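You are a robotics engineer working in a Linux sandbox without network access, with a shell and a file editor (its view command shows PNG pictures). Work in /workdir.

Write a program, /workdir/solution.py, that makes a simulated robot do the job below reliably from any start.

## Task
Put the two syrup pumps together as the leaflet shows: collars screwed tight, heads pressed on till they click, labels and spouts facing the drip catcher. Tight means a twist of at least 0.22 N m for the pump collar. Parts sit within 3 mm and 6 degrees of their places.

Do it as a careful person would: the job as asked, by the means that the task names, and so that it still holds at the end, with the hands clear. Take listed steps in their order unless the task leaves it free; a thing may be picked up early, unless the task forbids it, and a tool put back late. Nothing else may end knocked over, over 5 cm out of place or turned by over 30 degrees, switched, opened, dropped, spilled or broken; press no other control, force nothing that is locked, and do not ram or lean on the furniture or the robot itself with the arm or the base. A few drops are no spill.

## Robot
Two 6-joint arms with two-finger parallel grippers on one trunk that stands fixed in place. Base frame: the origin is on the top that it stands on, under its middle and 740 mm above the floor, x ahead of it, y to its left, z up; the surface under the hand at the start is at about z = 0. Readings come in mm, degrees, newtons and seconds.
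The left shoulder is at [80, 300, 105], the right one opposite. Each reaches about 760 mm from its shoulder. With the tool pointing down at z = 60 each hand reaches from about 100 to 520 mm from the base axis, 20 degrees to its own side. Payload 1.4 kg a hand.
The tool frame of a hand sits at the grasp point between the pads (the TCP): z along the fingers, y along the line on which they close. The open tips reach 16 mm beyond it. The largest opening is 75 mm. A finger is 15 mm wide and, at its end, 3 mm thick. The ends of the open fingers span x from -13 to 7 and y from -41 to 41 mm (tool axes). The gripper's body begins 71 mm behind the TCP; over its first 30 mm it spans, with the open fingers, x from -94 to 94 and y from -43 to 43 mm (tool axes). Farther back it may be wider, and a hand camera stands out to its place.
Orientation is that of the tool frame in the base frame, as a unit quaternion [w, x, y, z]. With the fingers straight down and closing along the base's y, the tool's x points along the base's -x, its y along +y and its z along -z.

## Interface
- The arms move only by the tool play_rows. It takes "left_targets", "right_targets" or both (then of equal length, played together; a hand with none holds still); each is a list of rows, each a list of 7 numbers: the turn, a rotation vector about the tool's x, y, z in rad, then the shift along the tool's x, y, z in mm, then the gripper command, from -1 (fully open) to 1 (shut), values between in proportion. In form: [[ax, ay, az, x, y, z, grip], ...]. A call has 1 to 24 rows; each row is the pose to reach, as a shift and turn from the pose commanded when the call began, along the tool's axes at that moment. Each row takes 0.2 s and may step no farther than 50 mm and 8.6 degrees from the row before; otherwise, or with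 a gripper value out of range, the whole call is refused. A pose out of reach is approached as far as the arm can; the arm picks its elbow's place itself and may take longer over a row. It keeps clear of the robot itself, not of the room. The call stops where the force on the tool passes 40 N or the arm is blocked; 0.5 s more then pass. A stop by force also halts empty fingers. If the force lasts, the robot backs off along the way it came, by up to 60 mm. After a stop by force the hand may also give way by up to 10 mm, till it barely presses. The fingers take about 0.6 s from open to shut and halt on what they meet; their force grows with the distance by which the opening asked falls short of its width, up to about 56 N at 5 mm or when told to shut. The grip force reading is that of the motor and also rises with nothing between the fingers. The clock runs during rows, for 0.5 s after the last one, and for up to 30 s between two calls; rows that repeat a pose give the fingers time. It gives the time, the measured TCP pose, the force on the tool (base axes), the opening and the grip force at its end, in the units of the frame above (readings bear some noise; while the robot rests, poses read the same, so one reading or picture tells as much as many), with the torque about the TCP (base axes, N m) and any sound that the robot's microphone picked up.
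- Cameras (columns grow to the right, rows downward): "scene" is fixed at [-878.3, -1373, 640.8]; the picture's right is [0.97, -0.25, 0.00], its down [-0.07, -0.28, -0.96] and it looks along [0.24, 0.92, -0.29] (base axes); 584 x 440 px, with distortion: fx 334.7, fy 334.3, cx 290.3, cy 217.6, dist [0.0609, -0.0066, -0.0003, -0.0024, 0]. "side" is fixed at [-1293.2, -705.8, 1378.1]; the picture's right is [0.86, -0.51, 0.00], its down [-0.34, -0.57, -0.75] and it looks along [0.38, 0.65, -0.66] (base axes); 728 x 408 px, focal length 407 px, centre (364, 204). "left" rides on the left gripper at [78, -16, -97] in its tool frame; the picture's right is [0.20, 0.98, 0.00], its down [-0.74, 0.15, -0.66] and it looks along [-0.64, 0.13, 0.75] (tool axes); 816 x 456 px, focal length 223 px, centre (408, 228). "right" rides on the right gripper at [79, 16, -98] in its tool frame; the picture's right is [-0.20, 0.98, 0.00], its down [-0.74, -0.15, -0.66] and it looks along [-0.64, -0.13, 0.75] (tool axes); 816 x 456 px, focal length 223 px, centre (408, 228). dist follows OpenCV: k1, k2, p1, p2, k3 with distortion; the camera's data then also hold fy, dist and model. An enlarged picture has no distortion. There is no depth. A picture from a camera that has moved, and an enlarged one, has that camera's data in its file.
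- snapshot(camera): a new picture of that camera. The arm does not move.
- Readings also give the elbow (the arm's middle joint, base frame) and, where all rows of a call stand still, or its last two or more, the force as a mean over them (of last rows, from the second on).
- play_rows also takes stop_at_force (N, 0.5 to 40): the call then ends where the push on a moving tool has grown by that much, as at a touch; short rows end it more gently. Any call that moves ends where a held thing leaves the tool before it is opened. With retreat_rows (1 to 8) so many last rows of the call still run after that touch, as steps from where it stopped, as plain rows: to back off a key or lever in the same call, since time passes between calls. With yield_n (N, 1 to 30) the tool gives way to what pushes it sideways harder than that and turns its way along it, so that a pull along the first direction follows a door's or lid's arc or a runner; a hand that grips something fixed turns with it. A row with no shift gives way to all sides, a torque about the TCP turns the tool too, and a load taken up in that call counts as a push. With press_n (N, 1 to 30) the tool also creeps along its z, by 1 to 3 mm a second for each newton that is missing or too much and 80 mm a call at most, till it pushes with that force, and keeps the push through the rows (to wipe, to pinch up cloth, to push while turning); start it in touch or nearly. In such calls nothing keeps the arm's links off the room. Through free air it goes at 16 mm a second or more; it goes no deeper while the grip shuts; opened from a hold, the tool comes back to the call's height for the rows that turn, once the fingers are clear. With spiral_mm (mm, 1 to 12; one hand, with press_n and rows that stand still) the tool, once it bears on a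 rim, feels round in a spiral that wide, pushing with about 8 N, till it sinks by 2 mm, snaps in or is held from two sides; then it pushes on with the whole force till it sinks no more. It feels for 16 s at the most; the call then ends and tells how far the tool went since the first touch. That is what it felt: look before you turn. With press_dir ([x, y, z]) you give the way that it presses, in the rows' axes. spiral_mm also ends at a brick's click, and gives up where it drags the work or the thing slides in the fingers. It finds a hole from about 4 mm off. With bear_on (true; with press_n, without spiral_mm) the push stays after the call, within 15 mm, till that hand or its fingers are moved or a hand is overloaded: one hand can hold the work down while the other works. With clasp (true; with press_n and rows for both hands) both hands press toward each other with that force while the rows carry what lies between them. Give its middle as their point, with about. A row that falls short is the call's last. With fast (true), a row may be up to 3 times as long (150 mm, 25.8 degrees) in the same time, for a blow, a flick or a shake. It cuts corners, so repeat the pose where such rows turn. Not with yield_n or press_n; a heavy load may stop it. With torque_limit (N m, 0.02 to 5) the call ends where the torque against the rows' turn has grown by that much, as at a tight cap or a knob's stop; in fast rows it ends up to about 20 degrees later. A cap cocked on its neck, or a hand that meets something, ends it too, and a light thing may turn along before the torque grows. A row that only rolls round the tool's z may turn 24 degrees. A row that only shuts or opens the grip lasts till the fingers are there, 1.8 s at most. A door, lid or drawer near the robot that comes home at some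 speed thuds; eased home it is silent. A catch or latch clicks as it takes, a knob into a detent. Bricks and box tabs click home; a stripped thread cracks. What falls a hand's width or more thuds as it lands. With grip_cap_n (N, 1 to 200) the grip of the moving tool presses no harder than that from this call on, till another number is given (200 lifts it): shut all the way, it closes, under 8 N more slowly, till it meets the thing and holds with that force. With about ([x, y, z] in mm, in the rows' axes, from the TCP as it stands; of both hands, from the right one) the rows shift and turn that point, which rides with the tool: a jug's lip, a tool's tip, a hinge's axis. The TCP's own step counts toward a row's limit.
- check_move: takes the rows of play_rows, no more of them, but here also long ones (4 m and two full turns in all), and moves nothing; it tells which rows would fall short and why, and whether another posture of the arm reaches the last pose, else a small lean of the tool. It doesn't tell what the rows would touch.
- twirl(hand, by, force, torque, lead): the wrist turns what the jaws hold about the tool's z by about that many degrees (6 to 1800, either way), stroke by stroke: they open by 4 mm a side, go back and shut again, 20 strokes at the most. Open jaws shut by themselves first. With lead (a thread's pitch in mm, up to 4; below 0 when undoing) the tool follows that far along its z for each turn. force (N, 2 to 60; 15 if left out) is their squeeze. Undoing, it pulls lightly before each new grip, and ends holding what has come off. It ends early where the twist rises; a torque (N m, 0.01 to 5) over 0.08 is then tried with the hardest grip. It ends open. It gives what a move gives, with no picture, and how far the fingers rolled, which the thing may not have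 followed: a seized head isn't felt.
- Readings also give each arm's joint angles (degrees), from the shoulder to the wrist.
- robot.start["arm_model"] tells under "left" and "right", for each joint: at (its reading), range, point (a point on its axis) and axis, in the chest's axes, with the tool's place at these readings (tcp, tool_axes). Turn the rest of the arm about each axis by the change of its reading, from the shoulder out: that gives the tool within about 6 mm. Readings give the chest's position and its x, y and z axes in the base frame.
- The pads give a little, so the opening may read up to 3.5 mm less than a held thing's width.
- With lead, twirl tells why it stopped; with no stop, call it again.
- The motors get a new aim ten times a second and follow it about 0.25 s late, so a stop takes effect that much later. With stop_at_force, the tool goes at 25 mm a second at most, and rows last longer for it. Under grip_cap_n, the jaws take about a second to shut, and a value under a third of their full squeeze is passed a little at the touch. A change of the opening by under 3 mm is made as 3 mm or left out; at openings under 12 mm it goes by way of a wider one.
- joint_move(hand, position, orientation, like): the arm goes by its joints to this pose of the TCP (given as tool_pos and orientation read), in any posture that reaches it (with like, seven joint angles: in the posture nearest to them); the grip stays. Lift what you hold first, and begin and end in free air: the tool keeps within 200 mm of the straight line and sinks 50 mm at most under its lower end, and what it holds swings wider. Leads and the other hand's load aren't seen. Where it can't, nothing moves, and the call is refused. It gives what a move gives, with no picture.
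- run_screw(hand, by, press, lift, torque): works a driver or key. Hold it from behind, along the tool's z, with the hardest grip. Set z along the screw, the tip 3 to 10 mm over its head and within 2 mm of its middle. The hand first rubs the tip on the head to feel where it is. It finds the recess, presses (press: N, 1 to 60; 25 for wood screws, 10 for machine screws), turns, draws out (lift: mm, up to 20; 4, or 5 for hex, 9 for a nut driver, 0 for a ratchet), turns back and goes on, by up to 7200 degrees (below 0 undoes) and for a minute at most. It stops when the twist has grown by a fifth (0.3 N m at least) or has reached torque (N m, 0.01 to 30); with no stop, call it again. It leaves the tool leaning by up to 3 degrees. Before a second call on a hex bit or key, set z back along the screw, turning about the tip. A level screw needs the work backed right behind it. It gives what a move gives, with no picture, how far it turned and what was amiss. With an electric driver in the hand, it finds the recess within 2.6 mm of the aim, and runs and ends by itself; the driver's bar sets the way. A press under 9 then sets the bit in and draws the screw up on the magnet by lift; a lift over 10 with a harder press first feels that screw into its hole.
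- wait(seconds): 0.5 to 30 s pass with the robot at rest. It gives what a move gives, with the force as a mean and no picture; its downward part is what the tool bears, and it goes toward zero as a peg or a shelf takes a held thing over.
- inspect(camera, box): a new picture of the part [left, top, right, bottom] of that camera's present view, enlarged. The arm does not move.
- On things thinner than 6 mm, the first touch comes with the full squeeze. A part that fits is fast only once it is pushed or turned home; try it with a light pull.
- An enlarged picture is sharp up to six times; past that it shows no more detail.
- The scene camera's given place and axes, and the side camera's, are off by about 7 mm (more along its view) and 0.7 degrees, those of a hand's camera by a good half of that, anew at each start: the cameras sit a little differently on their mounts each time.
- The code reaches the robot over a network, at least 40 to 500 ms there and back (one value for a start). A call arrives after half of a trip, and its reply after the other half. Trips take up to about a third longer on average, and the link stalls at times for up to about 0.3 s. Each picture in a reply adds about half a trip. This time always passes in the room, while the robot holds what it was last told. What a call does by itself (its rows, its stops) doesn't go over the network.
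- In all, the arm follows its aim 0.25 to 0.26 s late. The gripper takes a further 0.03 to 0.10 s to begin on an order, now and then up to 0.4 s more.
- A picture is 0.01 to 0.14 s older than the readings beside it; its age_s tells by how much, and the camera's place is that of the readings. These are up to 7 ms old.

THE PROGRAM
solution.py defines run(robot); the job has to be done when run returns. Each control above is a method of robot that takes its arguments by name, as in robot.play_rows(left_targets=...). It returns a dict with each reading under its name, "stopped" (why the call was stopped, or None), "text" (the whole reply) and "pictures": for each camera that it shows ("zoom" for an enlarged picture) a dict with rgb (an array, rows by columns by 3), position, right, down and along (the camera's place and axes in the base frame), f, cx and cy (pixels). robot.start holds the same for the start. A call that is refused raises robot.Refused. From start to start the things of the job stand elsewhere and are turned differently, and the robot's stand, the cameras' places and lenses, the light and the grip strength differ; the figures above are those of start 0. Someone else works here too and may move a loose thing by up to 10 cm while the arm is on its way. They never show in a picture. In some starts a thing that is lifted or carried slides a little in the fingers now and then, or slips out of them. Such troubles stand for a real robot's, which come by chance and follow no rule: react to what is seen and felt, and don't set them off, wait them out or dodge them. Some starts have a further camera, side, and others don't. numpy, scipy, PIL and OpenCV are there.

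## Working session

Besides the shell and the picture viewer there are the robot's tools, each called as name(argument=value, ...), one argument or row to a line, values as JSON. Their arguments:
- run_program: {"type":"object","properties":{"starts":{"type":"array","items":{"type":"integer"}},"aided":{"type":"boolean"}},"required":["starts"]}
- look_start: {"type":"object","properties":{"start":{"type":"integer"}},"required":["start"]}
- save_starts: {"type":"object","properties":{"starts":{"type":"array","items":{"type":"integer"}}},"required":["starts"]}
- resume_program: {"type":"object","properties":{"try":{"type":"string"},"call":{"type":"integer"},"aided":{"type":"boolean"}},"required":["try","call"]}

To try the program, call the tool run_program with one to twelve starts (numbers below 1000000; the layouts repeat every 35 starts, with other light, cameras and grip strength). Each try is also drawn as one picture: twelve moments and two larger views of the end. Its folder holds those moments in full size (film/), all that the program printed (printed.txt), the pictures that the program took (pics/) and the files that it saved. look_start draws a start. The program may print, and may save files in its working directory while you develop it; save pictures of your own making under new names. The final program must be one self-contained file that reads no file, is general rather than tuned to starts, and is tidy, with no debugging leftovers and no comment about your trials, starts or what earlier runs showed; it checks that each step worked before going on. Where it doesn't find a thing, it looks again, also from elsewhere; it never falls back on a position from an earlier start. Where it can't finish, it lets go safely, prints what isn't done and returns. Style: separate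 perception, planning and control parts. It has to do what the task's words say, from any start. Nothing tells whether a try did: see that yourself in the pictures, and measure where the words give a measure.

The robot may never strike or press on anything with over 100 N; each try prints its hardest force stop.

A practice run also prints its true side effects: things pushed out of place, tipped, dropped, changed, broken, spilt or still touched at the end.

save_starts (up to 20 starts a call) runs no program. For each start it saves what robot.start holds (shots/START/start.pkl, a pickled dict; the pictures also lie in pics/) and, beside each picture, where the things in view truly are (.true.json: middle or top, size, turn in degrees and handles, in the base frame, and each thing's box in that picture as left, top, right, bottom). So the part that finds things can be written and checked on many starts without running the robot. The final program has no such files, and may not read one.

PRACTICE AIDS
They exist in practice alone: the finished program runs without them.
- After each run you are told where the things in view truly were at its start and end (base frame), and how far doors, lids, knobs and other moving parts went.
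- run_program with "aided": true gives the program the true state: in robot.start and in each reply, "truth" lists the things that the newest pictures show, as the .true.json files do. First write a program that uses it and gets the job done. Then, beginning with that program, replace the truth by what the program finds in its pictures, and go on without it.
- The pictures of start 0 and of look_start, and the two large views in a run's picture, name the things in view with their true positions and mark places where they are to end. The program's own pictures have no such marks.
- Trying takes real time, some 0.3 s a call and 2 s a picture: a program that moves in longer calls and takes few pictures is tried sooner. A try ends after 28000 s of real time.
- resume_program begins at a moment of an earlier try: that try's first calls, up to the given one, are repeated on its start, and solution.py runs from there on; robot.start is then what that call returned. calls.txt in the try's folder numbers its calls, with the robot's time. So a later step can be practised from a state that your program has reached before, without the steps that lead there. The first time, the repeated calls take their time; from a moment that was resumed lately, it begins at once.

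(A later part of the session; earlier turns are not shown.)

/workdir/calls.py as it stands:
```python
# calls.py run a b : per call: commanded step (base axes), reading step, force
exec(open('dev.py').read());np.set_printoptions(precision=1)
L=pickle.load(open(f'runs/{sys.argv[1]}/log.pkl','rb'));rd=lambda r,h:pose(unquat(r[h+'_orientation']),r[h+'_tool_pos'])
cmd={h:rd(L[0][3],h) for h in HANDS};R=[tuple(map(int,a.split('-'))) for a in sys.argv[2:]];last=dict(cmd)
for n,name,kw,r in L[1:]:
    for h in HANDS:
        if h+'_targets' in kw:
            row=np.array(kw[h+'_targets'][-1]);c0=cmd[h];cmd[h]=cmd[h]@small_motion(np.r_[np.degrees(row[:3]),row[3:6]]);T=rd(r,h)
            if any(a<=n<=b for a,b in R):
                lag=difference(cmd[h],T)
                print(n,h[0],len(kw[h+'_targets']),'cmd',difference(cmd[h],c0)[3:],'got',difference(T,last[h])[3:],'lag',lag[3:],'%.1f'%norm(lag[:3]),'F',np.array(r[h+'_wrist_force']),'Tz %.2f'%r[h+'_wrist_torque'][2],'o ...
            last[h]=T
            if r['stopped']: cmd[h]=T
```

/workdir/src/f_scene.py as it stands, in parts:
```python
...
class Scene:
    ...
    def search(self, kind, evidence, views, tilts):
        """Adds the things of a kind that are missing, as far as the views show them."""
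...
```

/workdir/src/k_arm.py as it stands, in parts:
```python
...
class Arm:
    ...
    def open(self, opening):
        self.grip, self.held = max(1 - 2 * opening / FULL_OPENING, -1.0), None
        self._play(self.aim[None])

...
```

```bash
cd /workdir && cut -c1-150 runs/016_start8/notes.txt | sed -n '/CHECKPOINT brown/,$p' | grep -v "^ *File\|^    " | cut -d' ' -f1,2,3- | head -14; python3 calls.py 016_start8 166-172 | cut -c1-330; cut -c1-150 runs/016_start1/notes.txt | grep -v "^ *File\|^    " | tail -14; grep -l "left the tool" runs/*/log.pkl
```

```text
154 t273 CHECKPOINT brown
154 t273 move honey jar right tilt 30 final False
158 t285 #19 measure honey jar s0.73 n160 d[-0.1 -0.2 -1.8 -0.4  0.4 -1.7] at [482.6  -1.9  -1.7]
164 t292 #20 measure honey jar s0.77 n154 d[-0.  -0.1  0.1 -0.4 -0.4  0.6] at [482.4  -2.3  -1.1]
169 t300 gripped 55.4 of 56.0 miss 2.1
171 t302 #21 held honey jar s0.79 n148 d[ 0.1  0.1 -0.1  0.4  0.4 -0.2] at [479.2  -3.4  19.2]
172 t305 Traceback (most recent call last):
<run_path>.Mislaid: the honey jar slipped out of the fingers

172 t305 CHECKPOINT fail
166 r 3 cmd [-0.2  1.4 -1.4] got [ 0.7  0.9 -2.7] lag [ 0.1  0.8 -2.2] 0.2 F [1.4 0.2 0.8] Tz -0.01 o 71.9  
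167 r 3 cmd [-1.5  1.9  0.5] got [-1.1  1.1  0.1] lag [-0.3  1.6 -1.8] 0.4 F [-1.   0.2  0.4] Tz -0.01 o 71.9  
168 r 3 cmd [-1.9  2.6  0.4] got [-0.9  1.9 -0.1] lag [-1.3  2.3 -1.3] 0.3 F [-2.6 -1.4 -1.8] Tz 0.00 o 71.9  
169 r 1 cmd [0. 0. 0.] got [ 0.   0.4 -1.3] lag [-1.3  1.9  0. ] 0.2 F [1.  0.9 1.6] Tz 0.03 o 55.4  
170 r 5 cmd [ 0.3  0.  22.9] got [-1.6 -0.9 20.3] lag [0.6 2.8 2.6] 0.5 F [-1.4 -2.  -1.9] Tz -0.01 o 55.4  
172 r 13 cmd [-307.   -41.8    1.3] got [-132.6   16.6   83.5] lag [-173.8  -55.6  -79.6] 30.5 F [ 0.2 -2.6 -1.3] Tz 0.01 o 22.4 stopped in row 5 (right hand): the held thing left the tool; stopped in row 5 (right hand): the held thing left the tool; the commanded pose is now the measured one
226 t365 #27 measure honey jar s0.77 n159 d[ 0.1 -0.1 -0.1  0.7  0.4  1. ] at [205.   12.3  -0. ]
226 t365 move honey jar right tilt 40 final True
229 t372 #28 measure honey jar s0.72 n155 d[ 0.1  0.2 -0.  -2.3  0.8 -0.2] at [202.4  13.2  -0.2]
232 t375 #29 measure honey jar s0.73 n146 d[ 0.1 -0.   0.2  0.1 -0.4  0.3] at [202.5  12.8   0.1]
239 t385 gripped 55.4 of 56.0 miss 1.5
241 t387 #30 held honey jar s0.75 n113 d[-0.1 -0.1 -0.3  0.3 -0.3 -0.6] at [200.9  10.1  19.4]
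243 t393 #31 held honey jar s0.55 n88 d[ 0.1  0.1  0.2 -1.2  0.3 -1.2] at [ 535.8 -122.7   62.5]
243 t393 #32 held honey jar s0.75 n87 d[ 0.1 -0.2  0.2  2.8  0.4  3.2] at [ 535.8 -122.7   56.5]
244 t393 #33 measure stand s0.00 n0 d[0. 0. 0. 0. 0. 0.] at [ 499.9 -161.3   -0. ]
244 t393 #34 measure stand s0.00 n0 d[0. 0. 0. 0. 0. 0.] at [ 499.9 -161.3   -0. ]
244 t393 Traceback (most recent call last):
<run_path>.Mislaid: the stand isn't where it was

244 t393 CHECKPOINT fail
runs/010_start5/log.pkl
runs/016_start8/log.pkl
```

```bash
cd /workdir && python3 - <<'E'
import pickle
L=pickle.load(open('runs/010_start5/log.pkl','rb'))
for n,name,kw,r in L:
    if r.get('stopped'): print(n,r['stopped'][:100],r['time'])
E
tail -12 runs/010_start5/notes.txt | cut -c1-140; python3 - <<'E'
import re,glob
for f in sorted(glob.glob('/workdir/runs/01[0-7]*/notes.txt')):
    out=[]
    for l in open(f):
        m=re.search(r'^(\d+) .*held (\w+ ?\w*) s([\d.]+) n\d+ d\[(.*?)\]',l)
        if m:
            d=[float(x) for x in m[4].split()]
            if max(map(abs,d[3:]))>2.2 or max(map(abs,d[:3]))>3: out.append((m[1],m[2],m[3],d))
    print(f.split('/')[-2],out[:6])
E
ls runs/016_start8/film runs/016_start8/pics | head -30
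```

```text
217 stopped in row 4 (left hand): the held thing left the tool; the commanded pose is now the measured o 381.4
    arm.follow(path)
    ~~~~~~~~~~^^^^^^
  File "solution.py", line 1573, in follow
    self._trace(path[1:], step, rest=1)
    ~~~~~~~~~~~^^^^^^^^^^^^^^^^^^^^^^^^
  File "solution.py", line 1565, in _trace
    self._play(part)
    ~~~~~~~~~~^^^^^^
  File "solution.py", line 1552, in _play
    raise Setback(f"the {self.hand} arm was stopped: {reply['stopped']}")
<run_path>.Setback: the left arm was stopped: stopped in row 4 (left hand): the held thing left the tool; the commanded pose is now the meas

010_start0 [('102', 'brown jar', '0.58', [0.4, -1.0, -0.6, -3.0, -0.7, 0.8]), ('175', 'honey jar', '0.61', [-1.0, 0.3, -1.6, 3.6, -1.5, 0.2])]
010_start1 []
010_start17 []
010_start5 [('89', 'brown jar', '0.60', [-0.7, -1.0, 1.1, -2.3, 0.6, 1.3])]
013_start0 []
013_start13 []
013_start9 []
015_start0 []
015_start1 []
015_start4 [('461', 'barrel', '0.65', [0.0, 4.4, 0.0, 2.4, 0.4, -3.6]), ('525', 'barrel', '0.71', [-0.1, 4.5, 0.1, 2.2, -0.2, -3.8]), ('597', 'barrel', '0.72', [-0.1, 7.4, 0.1, 2.8, -0.4, -6.8]), ('665', 'barrel', '0.72', [-0.1, 6.9, 0.3, 1.5, -0.0, -6.5]), ('733', 'barrel', '0.74', [0.0, 5.2, 0.2, 0.2, 0.4, -5.3])]
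015_start8 []
016_start0 []
016_start1 [('243', 'honey jar', '0.75', [0.1, -0.2, 0.2, 2.8, 0.4, 3.2])]
016_start4 []
016_start8 [('55', 'catcher', '0.61', [0.4, -2.5, -0.0, 2.0, -0.3, 6.4])]
017_start4 []
runs/016_start8/film:
00_0s.png
01_20s.png
02_36s.png
03_56s.png
04_79s.png
05_128s.png
06_143s.png
07_167s.png
08_197s.png
09_236s.png
10_263s.png
11_305s.png

runs/016_start8/pics:
000_left.json
000_left.png
000_right.json
000_right.png
000_scene.json
000_scene.png
000_side.json
000_side.png
005_left.json
005_left.png
008_left.json
008_left.png
010_left.json
010_left.png
013_left.json
```

```bash
cd /workdir && ls -la . src && wc -l src/*.py && cat build.sh res.sh
```

```text
.:
total 340
drwxr-xr-x  8 agent agent   4096 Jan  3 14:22 .
drwxr-xr-x 22 root  root    4096 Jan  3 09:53 ..
-rw-r--r--  1 agent agent   2505 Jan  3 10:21 ba0.py
-rw-r--r--  1 agent agent   3048 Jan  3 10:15 ba1.py
-rwxr-xr-x  1 agent agent    282 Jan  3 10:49 build.sh
-rw-r--r--  1 agent agent   1107 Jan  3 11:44 calls.py
-rw-r--r--  1 agent agent   1003 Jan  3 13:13 dbg1.py
-rw-r--r--  1 agent agent    753 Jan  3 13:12 dbg2.py
-rw-r--r--  1 agent agent    369 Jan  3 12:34 dbg3.py
-rw-r--r--  1 agent agent   2999 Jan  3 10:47 design.py
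-rw-r--r--  1 agent agent   9824 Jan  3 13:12 dev.py
-rw-r--r--  1 agent agent   3443 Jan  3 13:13 devlog.py
-rw-r--r--  1 agent agent   2563 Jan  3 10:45 dims.py
-rw-r--r--  1 agent agent   1855 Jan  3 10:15 exp1.py
-rw-r--r--  1 agent agent   1109 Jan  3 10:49 exp2.py
-rw-r--r--  1 agent agent   1482 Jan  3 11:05 exp3.py
-rw-r--r--  1 agent agent   2509 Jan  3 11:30 exp4.py
-rw-r--r--  1 agent agent   1021 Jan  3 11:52 exp5.py
-rw-r--r--  1 agent agent   3709 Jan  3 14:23 exp6.py
-rw-r--r--  1 agent agent    901 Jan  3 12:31 exp7.py
-rw-r--r--  1 agent agent   2281 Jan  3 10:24 fit1.py
-rw-r--r--  1 agent agent    750 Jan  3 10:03 kin0.py
-rw-r--r--  1 agent agent   2936 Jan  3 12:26 mock.py
-rw-r--r--  1 agent agent    486 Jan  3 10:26 mont.py
drwxr-xr-x  2 agent agent   4096 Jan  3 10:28 old
drwxr-xr-x  2 agent agent   4096 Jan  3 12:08 pics
-rw-r--r--  1 agent agent    700 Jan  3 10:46 refit.py
-rwxr-xr-x  1 agent agent    411 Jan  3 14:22 res.sh
drwxr-xr-x 39 agent agent   4096 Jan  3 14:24 runs
-rw-r--r--  1 agent agent   4433 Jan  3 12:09 shapefit.py
drwxr-xr-x 22 agent agent   4096 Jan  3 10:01 shots
-rw-r--r--  1 agent agent    548 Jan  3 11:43 show.py
-rw-r--r--  1 agent agent 172011 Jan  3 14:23 solution.py
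drwxr-xr-x  2 agent agent   4096 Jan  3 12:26 src
drwxr-xr-x  3 agent agent   4096 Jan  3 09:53 start0
-rw-r--r--  1 agent agent    335 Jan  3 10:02 summ.py
-rw-r--r--  1 agent agent    475 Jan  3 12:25 t.py
-rw-r--r--  1 agent agent    444 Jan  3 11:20 t2.py
-rw-r--r--  1 agent agent    971 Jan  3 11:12 tfind.py
-rw-r--r--  1 agent agent   1455 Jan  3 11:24 tplan.py

src:
total 140
drwxr-xr-x 2 agent agent  4096 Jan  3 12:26 .
drwxr-xr-x 8 agent agent  4096 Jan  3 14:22 ..
-rw-r--r-- 1 agent agent  8144 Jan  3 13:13 a_geometry.py
-rw-r--r-- 1 agent agent 14520 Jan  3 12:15 b_shapes.py
-rw-r--r-- 1 agent agent 11897 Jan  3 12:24 c_calibration.py
-rw-r--r-- 1 agent agent  6904 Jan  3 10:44 d_fitting.py
-rw-r--r-- 1 agent agent 10191 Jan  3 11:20 e_finding.py
-rw-r--r-- 1 agent agent  8822 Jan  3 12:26 f_scene.py
-rw-r--r-- 1 agent agent  8833 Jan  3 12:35 g_paths.py
-rw-r--r-- 1 agent agent 15086 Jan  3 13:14 h_grasps.py
-rw-r--r-- 1 agent agent  9565 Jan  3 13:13 k_arm.py
-rw-r--r-- 1 agent agent  8280 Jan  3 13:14 l_rig.py
-rw-r--r-- 1 agent agent 10333 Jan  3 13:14 m_skills.py
   203 src/a_geometry.py
   281 src/b_shapes.py
   238 src/c_calibration.py
   121 src/d_fitting.py
   191 src/e_finding.py
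   167 src/f_scene.py
   156 src/g_paths.py
   283 src/h_grasps.py
   190 src/k_arm.py
   160 src/l_rig.py
   224 src/m_skills.py
  2214 total
#!/bin/bash
# usage: build.sh [extra files]
cd /workdir; python3 - "$@" <<'P'
import glob,sys
s='\n\n'.join(open(f).read() for f in sorted(glob.glob('src/[a-z]_*.py')))
for f in sys.argv[1:]: s+='\n'+open(f).read()
open('solution.py','w').write(s);compile(s,'solution.py','exec')
P
#!/bin/bash
# usage: res.sh run checkpoint [exp file]  -> builds solution.py that resumes there; prints the call number
cd /workdir; python3 - "$1" "$2" <<'P'
import sys,pickle,base64
b=open(f'runs/{sys.argv[1]}/state_{sys.argv[2]}.pkl','rb').read();open('/tmp/state.py','w').write('STATE=%r\n'%base64.b64encode(b).decode());print('call',pickle.loads(b)['n'])
P
./build.sh devlog.py /tmp/state.py ${3:-exp6.py}
```

```bash
cd /workdir && cat src/a_geometry.py src/b_shapes.py
```

```text
"""Assembles the two syrup pumps of the leaflet with a two-armed robot.

Parts of this file:
  geometry     poses, arm kinematics and the shapes of the parts
  perception   self-calibration, finding the parts, measuring their poses
  planning     clearance checks, paths, grasps and ways to bring a part to its place
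  control      arm motions and the skills that pick, fit, screw and press
  job          the steps of the leaflet in their order, each one checked

Lengths are in mm, angles in degrees, forces in N. A pose is a 4 x 4 matrix in the base frame.
"""
import itertools
from contextlib import suppress
from dataclasses import dataclass, field, replace
from functools import cached_property, lru_cache

import cv2
import numpy as np
from scipy import ndimage
from scipy.sparse.csgraph import dijkstra
from scipy.spatial.transform import Rotation

# ======================================================================================
# Geometry: poses and kinematics
# ======================================================================================

HANDS = ("left", "right")
SIDE = {"left": 1, "right": -1}
OTHER = {"left": "right", "right": "left"}
UP = np.array([0.0, 0.0, 1.0])
TOOL_DOWN = np.diag([-1.0, 1.0, -1.0])
JOINT_LOW = np.array([-148.0, -88.0, 2.0, -88.0, 2.0, -118.0])
JOINT_HIGH = np.array([173.0, 118.0, 175.0, 88.0, 178.0, 118.0])
SHOULDER_OFFSET, UPPER_ARM, FOREARM, WRIST_DROP = 20.0, 264.0, (245.0, 60.0), 74.0
WRIST_TO_TCP = np.array([-44.0, 0.0, -166.3])
JOINT_STIFFNESS = np.array([1.4, 1.4, 1.4, 0.175, 0.175, 0.175])
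JOINT_STICKING = np.array([0.25, 0.4, 0.5, 0.55, 0.3, 0.25])
FULL_OPENING = 75.0


def turn(axis, degrees):
    """Rotation matrices about the x (0), y (1) or z (2) axis."""
    angle = np.radians(np.asarray(degrees, float))
    i, j = (axis + 1) % 3, (axis + 2) % 3
    rotation = np.zeros(angle.shape + (3, 3))
    rotation[..., axis, axis] = 1.0
    rotation[..., i, i] = rotation[..., j, j] = np.cos(angle)
    rotation[..., j, i] = np.sin(angle)
    rotation[..., i, j] = -np.sin(angle)
    return rotation


def pose(rotation=np.eye(3), position=(0.0, 0.0, 0.0)):
    rotation, position = np.asarray(rotation, float), np.asarray(position, float)
    result = np.zeros(np.broadcast_shapes(rotation.shape[:-2], position.shape[:-1]) + (4, 4))
    result[..., :3, :3], result[..., :3, 3], result[..., 3, 3] = rotation, position, 1.0
    return result


def shift(x=0.0, y=0.0, z=0.0):
    return pose(position=(x, y, z))


def upright(x, y, z=0.0, yaw=0.0):
    return pose(turn(2, yaw), (x, y, z))


def inverse(frame):
    back = np.swapaxes(frame[..., :3, :3], -1, -2)
    return pose(back, -np.einsum("...ij,...j->...i", back, frame[..., :3, 3]))


def apply(frame, points):
    """Points given in a frame, expressed in that frame's parent."""
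    return np.asarray(points, float) @ frame[:3, :3].T + frame[:3, 3]


def moved(frame, offset):
    """The frame shifted along the base axes."""
    return pose(frame[..., :3, :3], frame[..., :3, 3] + np.asarray(offset, float))


def spun(frame, centre, degrees):
    """The frame turned about the vertical through a point."""
    return shift(*centre) @ pose(turn(2, degrees)) @ shift(*-np.asarray(centre)) @ frame


def small_motion(vector):
    """The pose given by a rotation vector in degrees and a shift."""
    return pose(Rotation.from_rotvec(vector[..., :3], degrees=True).as_matrix(), vector[..., 3:])


def rotation_vector(rotation):
    return Rotation.from_matrix(rotation).as_rotvec(degrees=True)


def difference(a, b):
    """Turn and shift from pose b to pose a, along the base axes."""
    return np.concatenate([rotation_vector(a[..., :3, :3] @ np.swapaxes(b[..., :3, :3], -1, -2)),
                           a[..., :3, 3] - b[..., :3, 3]], -1)


def blend(a, b, share):
    """Poses on the straight way from a to b."""
    step = np.multiply.outer(share, difference(b, a))
    return pose(small_motion(step)[..., :3, :3] @ a[:3, :3], a[:3, 3] + step[..., 3:])


def norm(vectors):
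    return np.linalg.norm(vectors, axis=-1)


def unit(vectors):
    return vectors / np.maximum(norm(vectors), 1e-12)[..., None]


def wrap(degrees, period=360.0):
    return (degrees + period / 2) % period - period / 2


def yaw_of(frame):
    return float(np.degrees(np.arctan2(frame[1, 0], frame[0, 0])))


def lean_of(frame):
    """Angle between the frame's z and the vertical."""
    return float(np.degrees(np.arccos(np.clip(frame[2, 2], -1.0, 1.0))))


def plumb(frame):
    """The frame with its z made vertical."""
    return upright(*frame[:3, 3], yaw_of(frame))


def arm_base(hand):
    return np.array([60.0, 300.0 * SIDE[hand], 105.0])


def arm_frames(hand, joints):
    """For joint angles (..., 6): a point on each joint's axis, the axes, and the tool pose."""
    q, side = np.moveaxis(np.asarray(joints, float), -1, 0), SIDE[hand]
    swing = turn(2, -side * q[0])
    upper = swing @ turn(1, q[1])
    fore = upper @ turn(1, q[2] - 90)
    wrist = fore @ turn(1, q[3] - 90)
    palm = wrist @ turn(0, side * (q[4] - 90))
    tool = palm @ turn(2, side * q[5])
    shoulder = arm_base(hand) + swing[..., 0] * SHOULDER_OFFSET
    elbow = shoulder + upper[..., 2] * UPPER_ARM
    bend = elbow + fore[..., 0] * FOREARM[0] + fore[..., 2] * FOREARM[1]
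    centre = bend - wrist[..., 2] * WRIST_DROP
    points = np.stack([shoulder - swing[..., 0] * SHOULDER_OFFSET, shoulder, elbow, bend, centre, centre], -2)
    axes = np.stack([-side * swing[..., 2], swing[..., 1], swing[..., 1], swing[..., 1],
                     side * wrist[..., 0], side * palm[..., 2]], -2)
    return points, axes, pose(tool @ TOOL_DOWN, centre + tool @ WRIST_TO_TCP)


def tool_pose(hand, joints):
    return arm_frames(hand, joints)[2]


def joint_angles(hand, tool):
    """Joint angles (..., 6) that give the tool poses; NaN where the arm is too short."""
    side, rotation = SIDE[hand], tool[..., :3, :3] @ TOOL_DOWN
    centre = tool[..., :3, 3] - rotation @ WRIST_TO_TCP - arm_base(hand)
    swing = np.degrees(np.arctan2(centre[..., 1], centre[..., 0]))
    local = turn(2, -swing) @ rotation
    pitch = np.arctan2(local[..., 0, 2], local[..., 2, 2])
    sideways = np.degrees(np.arcsin(np.clip(-local[..., 1, 2], -1.0, 1.0)))
    roll = np.degrees(np.arctan2(local[..., 1, 0], local[..., 1, 1]))
    out = np.hypot(centre[..., 0], centre[..., 1]) - SHOULDER_OFFSET + WRIST_DROP * np.sin(pitch)
    high = centre[..., 2] + WRIST_DROP * np.cos(pitch)
    forearm = np.hypot(*FOREARM)
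    cosine = (out ** 2 + high ** 2 - UPPER_ARM ** 2 - forearm ** 2) / (2 * UPPER_ARM * forearm)
    fold = np.arccos(np.where(np.abs(cosine) <= 1, cosine, np.nan))
    shoulder = np.degrees(np.arctan2(out, high)
                          - np.arctan2(forearm * np.sin(fold), UPPER_ARM + forearm * np.cos(fold)))
    elbow = np.degrees(fold + np.arctan2(FOREARM[1], FOREARM[0]))
    return np.stack([-side * swing, shoulder, elbow, np.degrees(pitch) + 180 - shoulder - elbow,
                     90 + side * sideways, side * roll], -1)


def joint_margin(joints):
    """Degrees left to the nearest end of a joint's range; negative when out of reach."""
    return np.nan_to_num(np.minimum(joints - JOINT_LOW, JOINT_HIGH - joints).min(-1), nan=-99.0)


def levers(hand, joints, point):
    """The matrix that turns a force and a torque (N m) at a point of the tool into joint torques."""
    points, axes, tool = arm_frames(hand, joints)
    return np.hstack([np.cross(axes, apply(tool, point) - points) / 1000, axes])


def gravity_torques(hand, joints):
    """Torque (N m) that the arm's own weight puts on each joint."""
    points, axes, tool = arm_frames(hand, joints)
    centres = [(points[..., k, :] + points[..., k + 1, :]) / 2 for k in (1, 2, 3, 4)]
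    centres.append(points[..., 5, :] + tool[..., :3, :3] @ (15.0, 0.0, 60.0))
    torques = np.zeros(np.shape(joints))
    for link, (centre, mass) in enumerate(zip(centres, (1.2, 1.0, 0.45, 0.35, 0.7)), start=1):
        moment = np.cross(centre[..., None, :] - points, -UP * mass * 9.81e-3)
        torques += (moment * axes).sum(-1) * (np.arange(6) <= link)
    return torques
# ======================================================================================
# Geometry: shapes
# ======================================================================================


class Loft:
    """A solid whose cross-sections along z are rounded rectangles.

    A section is (z, half length, half width, corner radius, middle x, middle y).
    """

    def __init__(self, sections, frame=np.eye(4)):
        self.sections, self.frame = np.array(sorted(map(tuple, sections)), float), frame

    def section_at(self, z):
        return [np.interp(z, self.sections[:, 0], column) for column in self.sections.T[1:]]

    def distance(self, points):
        x, y, z = np.moveaxis(apply(inverse(self.frame), points), -1, 0)
        half_x, half_y, radius, middle_x, middle_y = self.section_at(z)

        def corner(a, b):
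            return np.hypot(np.maximum(a, 0), np.maximum(b, 0)) + np.minimum(np.maximum(a, b), 0)

        flat = corner(np.abs(x - middle_x) - half_x + radius, np.abs(y - middle_y) - half_y + radius) - radius
        return corner(flat, np.maximum(self.sections[0, 0] - z, z - self.sections[-1, 0]))

    def corners(self, z):
        """Middles of the four corner arcs at a height, and their radius."""
        half_x, half_y, radius, middle_x, middle_y = self.section_at(z)
        reach = np.array([[1, 1], [-1, 1], [-1, -1], [1, -1]]) * (half_x - radius, half_y - radius)
        return np.column_stack([reach + (middle_x, middle_y), np.full(4, z)]), radius

    def outline(self, z):
        middles, radius = self.corners(z)
        angles = np.radians(np.linspace(0, 90, 13) + 90 * np.arange(4)[:, None])
        arcs = middles[:, None] + radius * np.stack([np.cos(angles), np.sin(angles), 0 * angles], -1)
        return apply(self.frame, np.vstack([*arcs, arcs[0, :1]]))

    def creases(self):
        """The heights at which the outline is a sharp edge."""
        steps = np.diff(self.sections[:, :3], axis=0)
        slopes = np.degrees(np.arctan2(steps[:, 1:], steps[:, :1]))
        return self.sections[np.r_[True, np.abs(np.diff(slopes, axis=0)).max(1) > 30, True], 0]

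    def ribs(self):
        """The lengthwise edges, each as a cone: its two ends and their radii."""
        found = []
        for low, high in zip(self.sections[:-1, 0], self.sections[1:, 0]):
            (starts, start_radius), (ends, end_radius) = self.corners(low), self.corners(high)
            found += [(*apply(self.frame, a), *apply(self.frame, b), start_radius, end_radius)
                      for a, b in zip(starts, ends)]
        return sorted(set(found))

    def surface(self, spacing):
        low, high = self.sections[[0, -1], 0]
        levels = np.linspace(low, high, int((high - low) / spacing) + 2)
        points = [along_line(self.outline(z), spacing)[0] for z in levels]
        for rim in points[0], points[-1]:
            middle, rings = rim.mean(0), int(norm(rim - rim.mean(0)).max() / spacing) + 1
            points += [middle + (rim[::rings // (k + 1)] - middle) * k / rings for k in range(rings)]
        return np.vstack(points + [self.outline(z)[6::13] for z in (low, high)])


def along_line(line, spacing):
    """Evenly spaced points on a polyline, and its direction at each."""
    steps = np.diff(line, axis=0)
    lengths = np.concatenate([[0], np.cumsum(norm(steps))])
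    count = max(int(lengths[-1] / spacing), 1)
    at = (np.arange(count) + 0.5) / count * lengths[-1]
    index = np.clip(np.searchsorted(lengths, at) - 1, 0, len(steps) - 1)
    return line[index] + unit(steps[index]) * (at - lengths[index])[:, None], unit(steps[index])


def lathe(*profile, frame=np.eye(4)):
    """A round solid from (z, radius) pairs."""
    return Loft([(z, radius, radius, radius, 0, 0) for z, radius in profile], frame)


def slab(*layers, radius=0.0, frame=np.eye(4)):
    """A block from (z, (least x, most x), (least y, most y)) layers."""
    return Loft([(z, (x[1] - x[0]) / 2, (y[1] - y[0]) / 2, radius, sum(x) / 2, sum(y) / 2)
                 for z, x, y in layers], frame)


def box(x, y, z, radius=0.0):
    return slab((z[0], x, y), (z[1], x, y), radius=radius)


def rod(start, end, radius):
    way = np.subtract(end, start, dtype=float)
    return lathe((0, radius), (norm(way), radius),
                 frame=pose(Rotation.align_vectors([way], [UP])[0].as_matrix(), start))


def patch(corner, first_side, second_side):
    """The outline of a printed rectangle."""
    return np.add(corner, np.array([[0, 0], [1, 0], [1, 1], [0, 1], [0, 0]]) @ np.array([first_side, second_side]))


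class Shape:
    """The form of one kind of thing: solids less hollows, and the edges that pictures show of it."""

    def __init__(self, solids, hollows=(), marks=()):
        self.solids, self.hollows, self.marks = solids, hollows, marks
        outlines = np.vstack([solid.outline(z) for solid in solids for z in solid.sections[:, 0]])
        self.low, self.high = outlines.min(0), outlines.max(0)
        self.middle, self.radius = (self.low + self.high) / 2, norm(self.high - self.low) / 2
        self.step = max(0.6, (np.prod(self.high - self.low) / 4e5) ** (1 / 3))

    def exact_distance(self, points):
        solid = np.min([solid.distance(points) for solid in self.solids], 0)
        return np.max([solid] + [-hollow.distance(points) for hollow in self.hollows], 0)

    @cached_property
    def grid(self):
        axes = [np.arange(low, high + self.step, self.step) for low, high in zip(self.low, self.high)]
        return self.exact_distance(np.stack(np.meshgrid(*axes, indexing="ij"), -1)).astype(np.float32)

    def distance(self, points):
        """Signed distance of points, given in the shape's frame, from its surface."""
        boxed = np.clip(points, self.low, self.high)
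        inner = ndimage.map_coordinates(self.grid, np.moveaxis((boxed - self.low) / self.step, -1, 0),
                                        order=1, mode="nearest")
        outer = norm(points - boxed)
        return np.where(outer > 0, np.hypot(np.maximum(inner, 0), outer), inner)

    def blocks(self, points, eye, margin):
        """Which points are hidden from the eye by the shape, grown by the margin."""
        way = eye - points + 1e-9
        ends = np.stack([(self.low - margin - points) / way, (self.high + margin - points) / way])
        first, last = np.maximum(ends.min(0).max(1), 0), np.minimum(ends.max(0).min(1), 1)
        hidden, crossing = np.zeros(len(points), bool), first < last
        share = first[crossing, None] + (last - first)[crossing, None] * np.linspace(0, 1, 36 if self.radius < 100 else 60) ** 1.4
        probes = points[crossing, None] + share[..., None] * way[crossing, None]
        hidden[crossing] = self.distance(probes).min(1, initial=np.inf) < margin
        return hidden

    @cached_property
    def fixed_edges(self):
        """Points a millimetre apart on the outlines and marks, and their directions."""
        lines = [solid.outline(z) for solid in self.solids for z in solid.creases()]
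        lines += [hollow.outline(z) for hollow in self.hollows for z in hollow.sections[:, 0]]
        points, ways = (np.vstack(part) for part in zip(*(along_line(line, 1.0) for line in (*lines, *self.marks))))
        on_surface = np.abs(self.exact_distance(points)) < 0.35
        return points[on_surface], ways[on_surface]

    @cached_property
    def ribs(self):
        return np.array([rib for solid in self.solids for rib in solid.ribs()])

    def edges(self, eye, spacing):
        """Points on the edges and on the contours as seen from the eye, and their directions."""
        start, end, radii = self.ribs[:, :3], self.ribs[:, 3:6], self.ribs[:, 6:]
        length, axis = norm(end - start), unit(end - start)
        height = ((eye - start) * axis).sum(1)
        outward = eye - start - height[:, None] * axis
        cosine = (radii[:, 0] + (radii[:, 1] - radii[:, 0]) * height / length) / norm(outward)
        stride = max(int(round(spacing)), 1)
        found = [(self.fixed_edges[0][::stride], self.fixed_edges[1][::stride])]
        for k in np.flatnonzero(np.abs(cosine) < 1):
            sideways = np.sqrt(1 - cosine[k] ** 2) * np.cross(axis[k], unit(outward[k]))
            for side in (1, -1) if radii[k].any() else (0,):
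                normal = cosine[k] * unit(outward[k]) + side * sideways
                found.append(along_line(np.array([start[k], end[k]]) + np.outer(radii[k], normal), stride))
        return np.vstack([part[0] for part in found]), np.vstack([part[1] for part in found])

    @cached_property
    def skins(self):
        """For each solid, points that cover its outside."""
        spacing = np.clip(self.radius / 9, 4.0, 12.0)
        skins = [solid.surface(spacing) for solid in self.solids]
        return [skin[np.unique(np.round(skin / spacing * 3), axis=0, return_index=True)[1]] for skin in skins]

    @cached_property
    def surface(self):
        points = np.vstack(self.skins)
        return points[np.abs(self.exact_distance(points)) < 0.5]


@dataclass(eq=False)
class Body:
    """A shape at a place."""
    shape: Shape
    pose: np.ndarray

    @property
    def middle(self):
        return apply(self.pose, self.shape.middle)

    @property
    def bounds(self):
        reach = np.abs(self.pose[:3, :3]) @ (self.shape.high - self.shape.low) / 2
        return self.middle - reach, self.middle + reach

    def distance(self, points):
        return self.shape.distance(apply(inverse(self.pose), points))

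    def hides(self, points, eye, margin):
        back = inverse(self.pose)
        return self.shape.blocks(apply(back, points), apply(back, eye), margin)


def span(half, middle=0.0):
    return middle - half, middle + half


SOCKET_X, SOCKET_Y, STAND_FLOOR, STAND_TOP, TRAY_Y, TRAY_RIM = 46.0, 30.1, 8.0, 48.0, -31.7, 15.0
JAR_TOP, BARREL_SEAT, BARREL_TOP, BORE_FLOOR = 134.0, 118.0, 133.0, 65.0
SPRING_TOP, PLUNGER_TOP, COLLAR_TOP, HEAD_TOP, CATCHER_TOP = 30.0, 75.0, 31.0, 27.0, 17.0
DRAINER_FLOOR, DRAINER_SOCKET_X = 8.0, -28.0
LABEL = patch((-20, -28, 58), (40, 0, 0), (0, 0, 34))
TRAY_WALL = ((STAND_FLOOR, 4), (10.5, 4), (TRAY_RIM, 2))

JAR = Shape([Loft([(1, 27.9, 27.9, 9.1, 0, 0), (111, 27.9, 27.9, 9.1, 0, 0), (119, 25.6, 25.6, 9.1, 0, 0)]),
             lathe((119, 16.3), (JAR_TOP, 16.3))],
            [lathe((5, 11.7), (131, 11.7), (JAR_TOP, 13.75), (JAR_TOP + 9, 13.75))])
SHAPES = {
    "stand": Shape(
        [box(span(87.3), span(65.4), (0, 7), radius=1.5),
         slab(*[(z, span(85.2), (-64.2, wall - 64.2)) for z, wall in TRAY_WALL]),
         slab(*[(z, (-85.2, wall - 85.2), (-64.2, -3)) for z, wall in TRAY_WALL]),
         slab(*[(z, (85.2 - wall, 85.2), (-64.2, -3)) for z, wall in TRAY_WALL])]
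        + [box(span(33, x), span(33, SOCKET_Y), (STAND_FLOOR, STAND_TOP)) for x in (-SOCKET_X, SOCKET_X)],
        [slab(*[(z, span(half, x), span(half, SOCKET_Y))
                for z, half in ((STAND_FLOOR, 28.8), (43, 28.8), (STAND_TOP, 31.2), (60, 31.2))])
         for x in (-SOCKET_X, SOCKET_X)],
        [patch((x - 23, SOCKET_Y - 33, 28.8), (46, 0, 0), (0, 0, 12)) for x in (-SOCKET_X, SOCKET_X)]),
    "catcher": Shape([box(span(79.3), span(26.5), (0, 16.4), radius=2)],
                     marks=[np.array([[x - 2.6, y, 16.7], [x + 2.6, y, 16.7]])
                            for x in np.linspace(-69.4, 69.4, 16) for y in (-22.3, 22.3)]
                     + [np.array([[x, -22, 16.7], [x, 22, 16.7]]) for x in (-72, 72)]),
    "brown jar": JAR,
    "honey jar": JAR,
    "barrel": Shape([lathe((0, 2.8), (3, 4), (52, 4), (63, 11.05), (BARREL_SEAT, 11.05)),
                     lathe((BARREL_SEAT, 16.2), (121, 16.2)), lathe((121, 11.5), (BARREL_TOP, 11.5))],
                    [lathe((BORE_FLOOR, 8.25), (130.3, 8.25), (BARREL_TOP, 10.05), (BARREL_TOP + 9, 10.05))]),
    "spring": Shape([lathe((0, 6.8), (29, 6.8))], [lathe((-9, 5.7), (29, 5.7), (38, 5.7))]),
    "plunger": Shape([lathe((0, 7.9), (19.4, 7.9)), lathe((19.4, 4.05), (73.1, 4.05), (PLUNGER_TOP, 2.8))]),
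    "collar": Shape([lathe((0, 21), (29, 21), (COLLAR_TOP, 19.05))],
                    [lathe((-9, 17), (0, 17), (27, 17)), lathe((20, 4.9), (COLLAR_TOP, 4.9), (40, 4.9))]),
    "head": Shape([lathe((0, 9.05), (15, 9.05)), lathe((15, 14.05), (25, 14.05), (HEAD_TOP, 12.05)),
                   rod((0, 0, 20.6), (0, -49.9, 18), 3.55), rod((0, -49.9, 18), (0, -55.3, 11), 3.55)],
                  [lathe((-9, 4.3), (0, 4.3), (12, 4.3))]),
    "drainer": Shape([box(span(110), span(30), (0, DRAINER_FLOOR)),
                      lathe((DRAINER_FLOOR, 4), (14, 4), (19, 1.8), frame=shift(-84)),
                      lathe((DRAINER_FLOOR, 12.4), (24, 12.4), frame=shift(DRAINER_SOCKET_X)),
                      lathe((DRAINER_FLOOR, 12), (18, 12), frame=shift(28)),
                      lathe((DRAINER_FLOOR, 8.3), (48, 8.3), frame=shift(84))],
                     [lathe((DRAINER_FLOOR, 9.2), (24, 9.2), (40, 9.2), frame=shift(x)) for x in (DRAINER_SOCKET_X, 28)]),
    "leaflet": Shape([slab((3, span(210), (-97, -91)), (265, span(210), (53, 59))), box(span(210), span(96), (0, 3))]),
}

FINGER = Shape([slab((16, (-13, 7), (0, 3)), (-55, (-94, 8), (0, 21)), (-71, (-94, 8), (0, 21)))])
PALM = Shape([box((-88, 2), span(50), (-100, -71)), lathe((-195, 30), (-95, 30), frame=shift(-44))])
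HAND_CAMERA = Shape([box((72, 102), span(32), (-124, -92)), rod((-15, 0, -122), (80, 0, -112), 8)])
LINK_RADII = (38.0, 45.0, 36.0)
LINKS = [Shape([lathe((-radius / 2, radius), (length + radius / 2, radius))])
         for length, radius in zip((UPPER_ARM, np.hypot(*FOREARM), WRIST_DROP), LINK_RADII)]
ARM_FOOT = Shape([lathe((0, 46), (140, 46)), box(span(38), span(102), (0, 3))])
ROBOT_BASE = [Body(Shape([lathe((0, 54), (105, 54), (115, 46), (400, 46))]), shift())] + [
    Body(ARM_FOOT, shift(*arm_base(hand)[:2])) for hand in HANDS]


def finger_bodies(tool, opening):
    return [Body(FINGER, tool @ pose(np.diag([1.0, side, 1.0]), (0, side * opening / 2, 0))) for side in (1, -1)]


def hand_bodies(tool, opening):
    return finger_bodies(tool, opening) + [Body(PALM, tool)]


def link_bodies(hand, joints):
    points, axes, _ = arm_frames(hand, joints)
    ways = unit(np.diff(points[1:5], axis=0))
    return [Body(link, pose(np.column_stack([np.cross(axes[1], way), axes[1], way]), start))
            for link, start, way in zip(LINKS, points[1:4], ways)]


def arm_bodies(hand, joints, tool, opening):
    return hand_bodies(tool, opening) + [Body(HAND_CAMERA, tool)] + link_bodies(hand, joints)
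```

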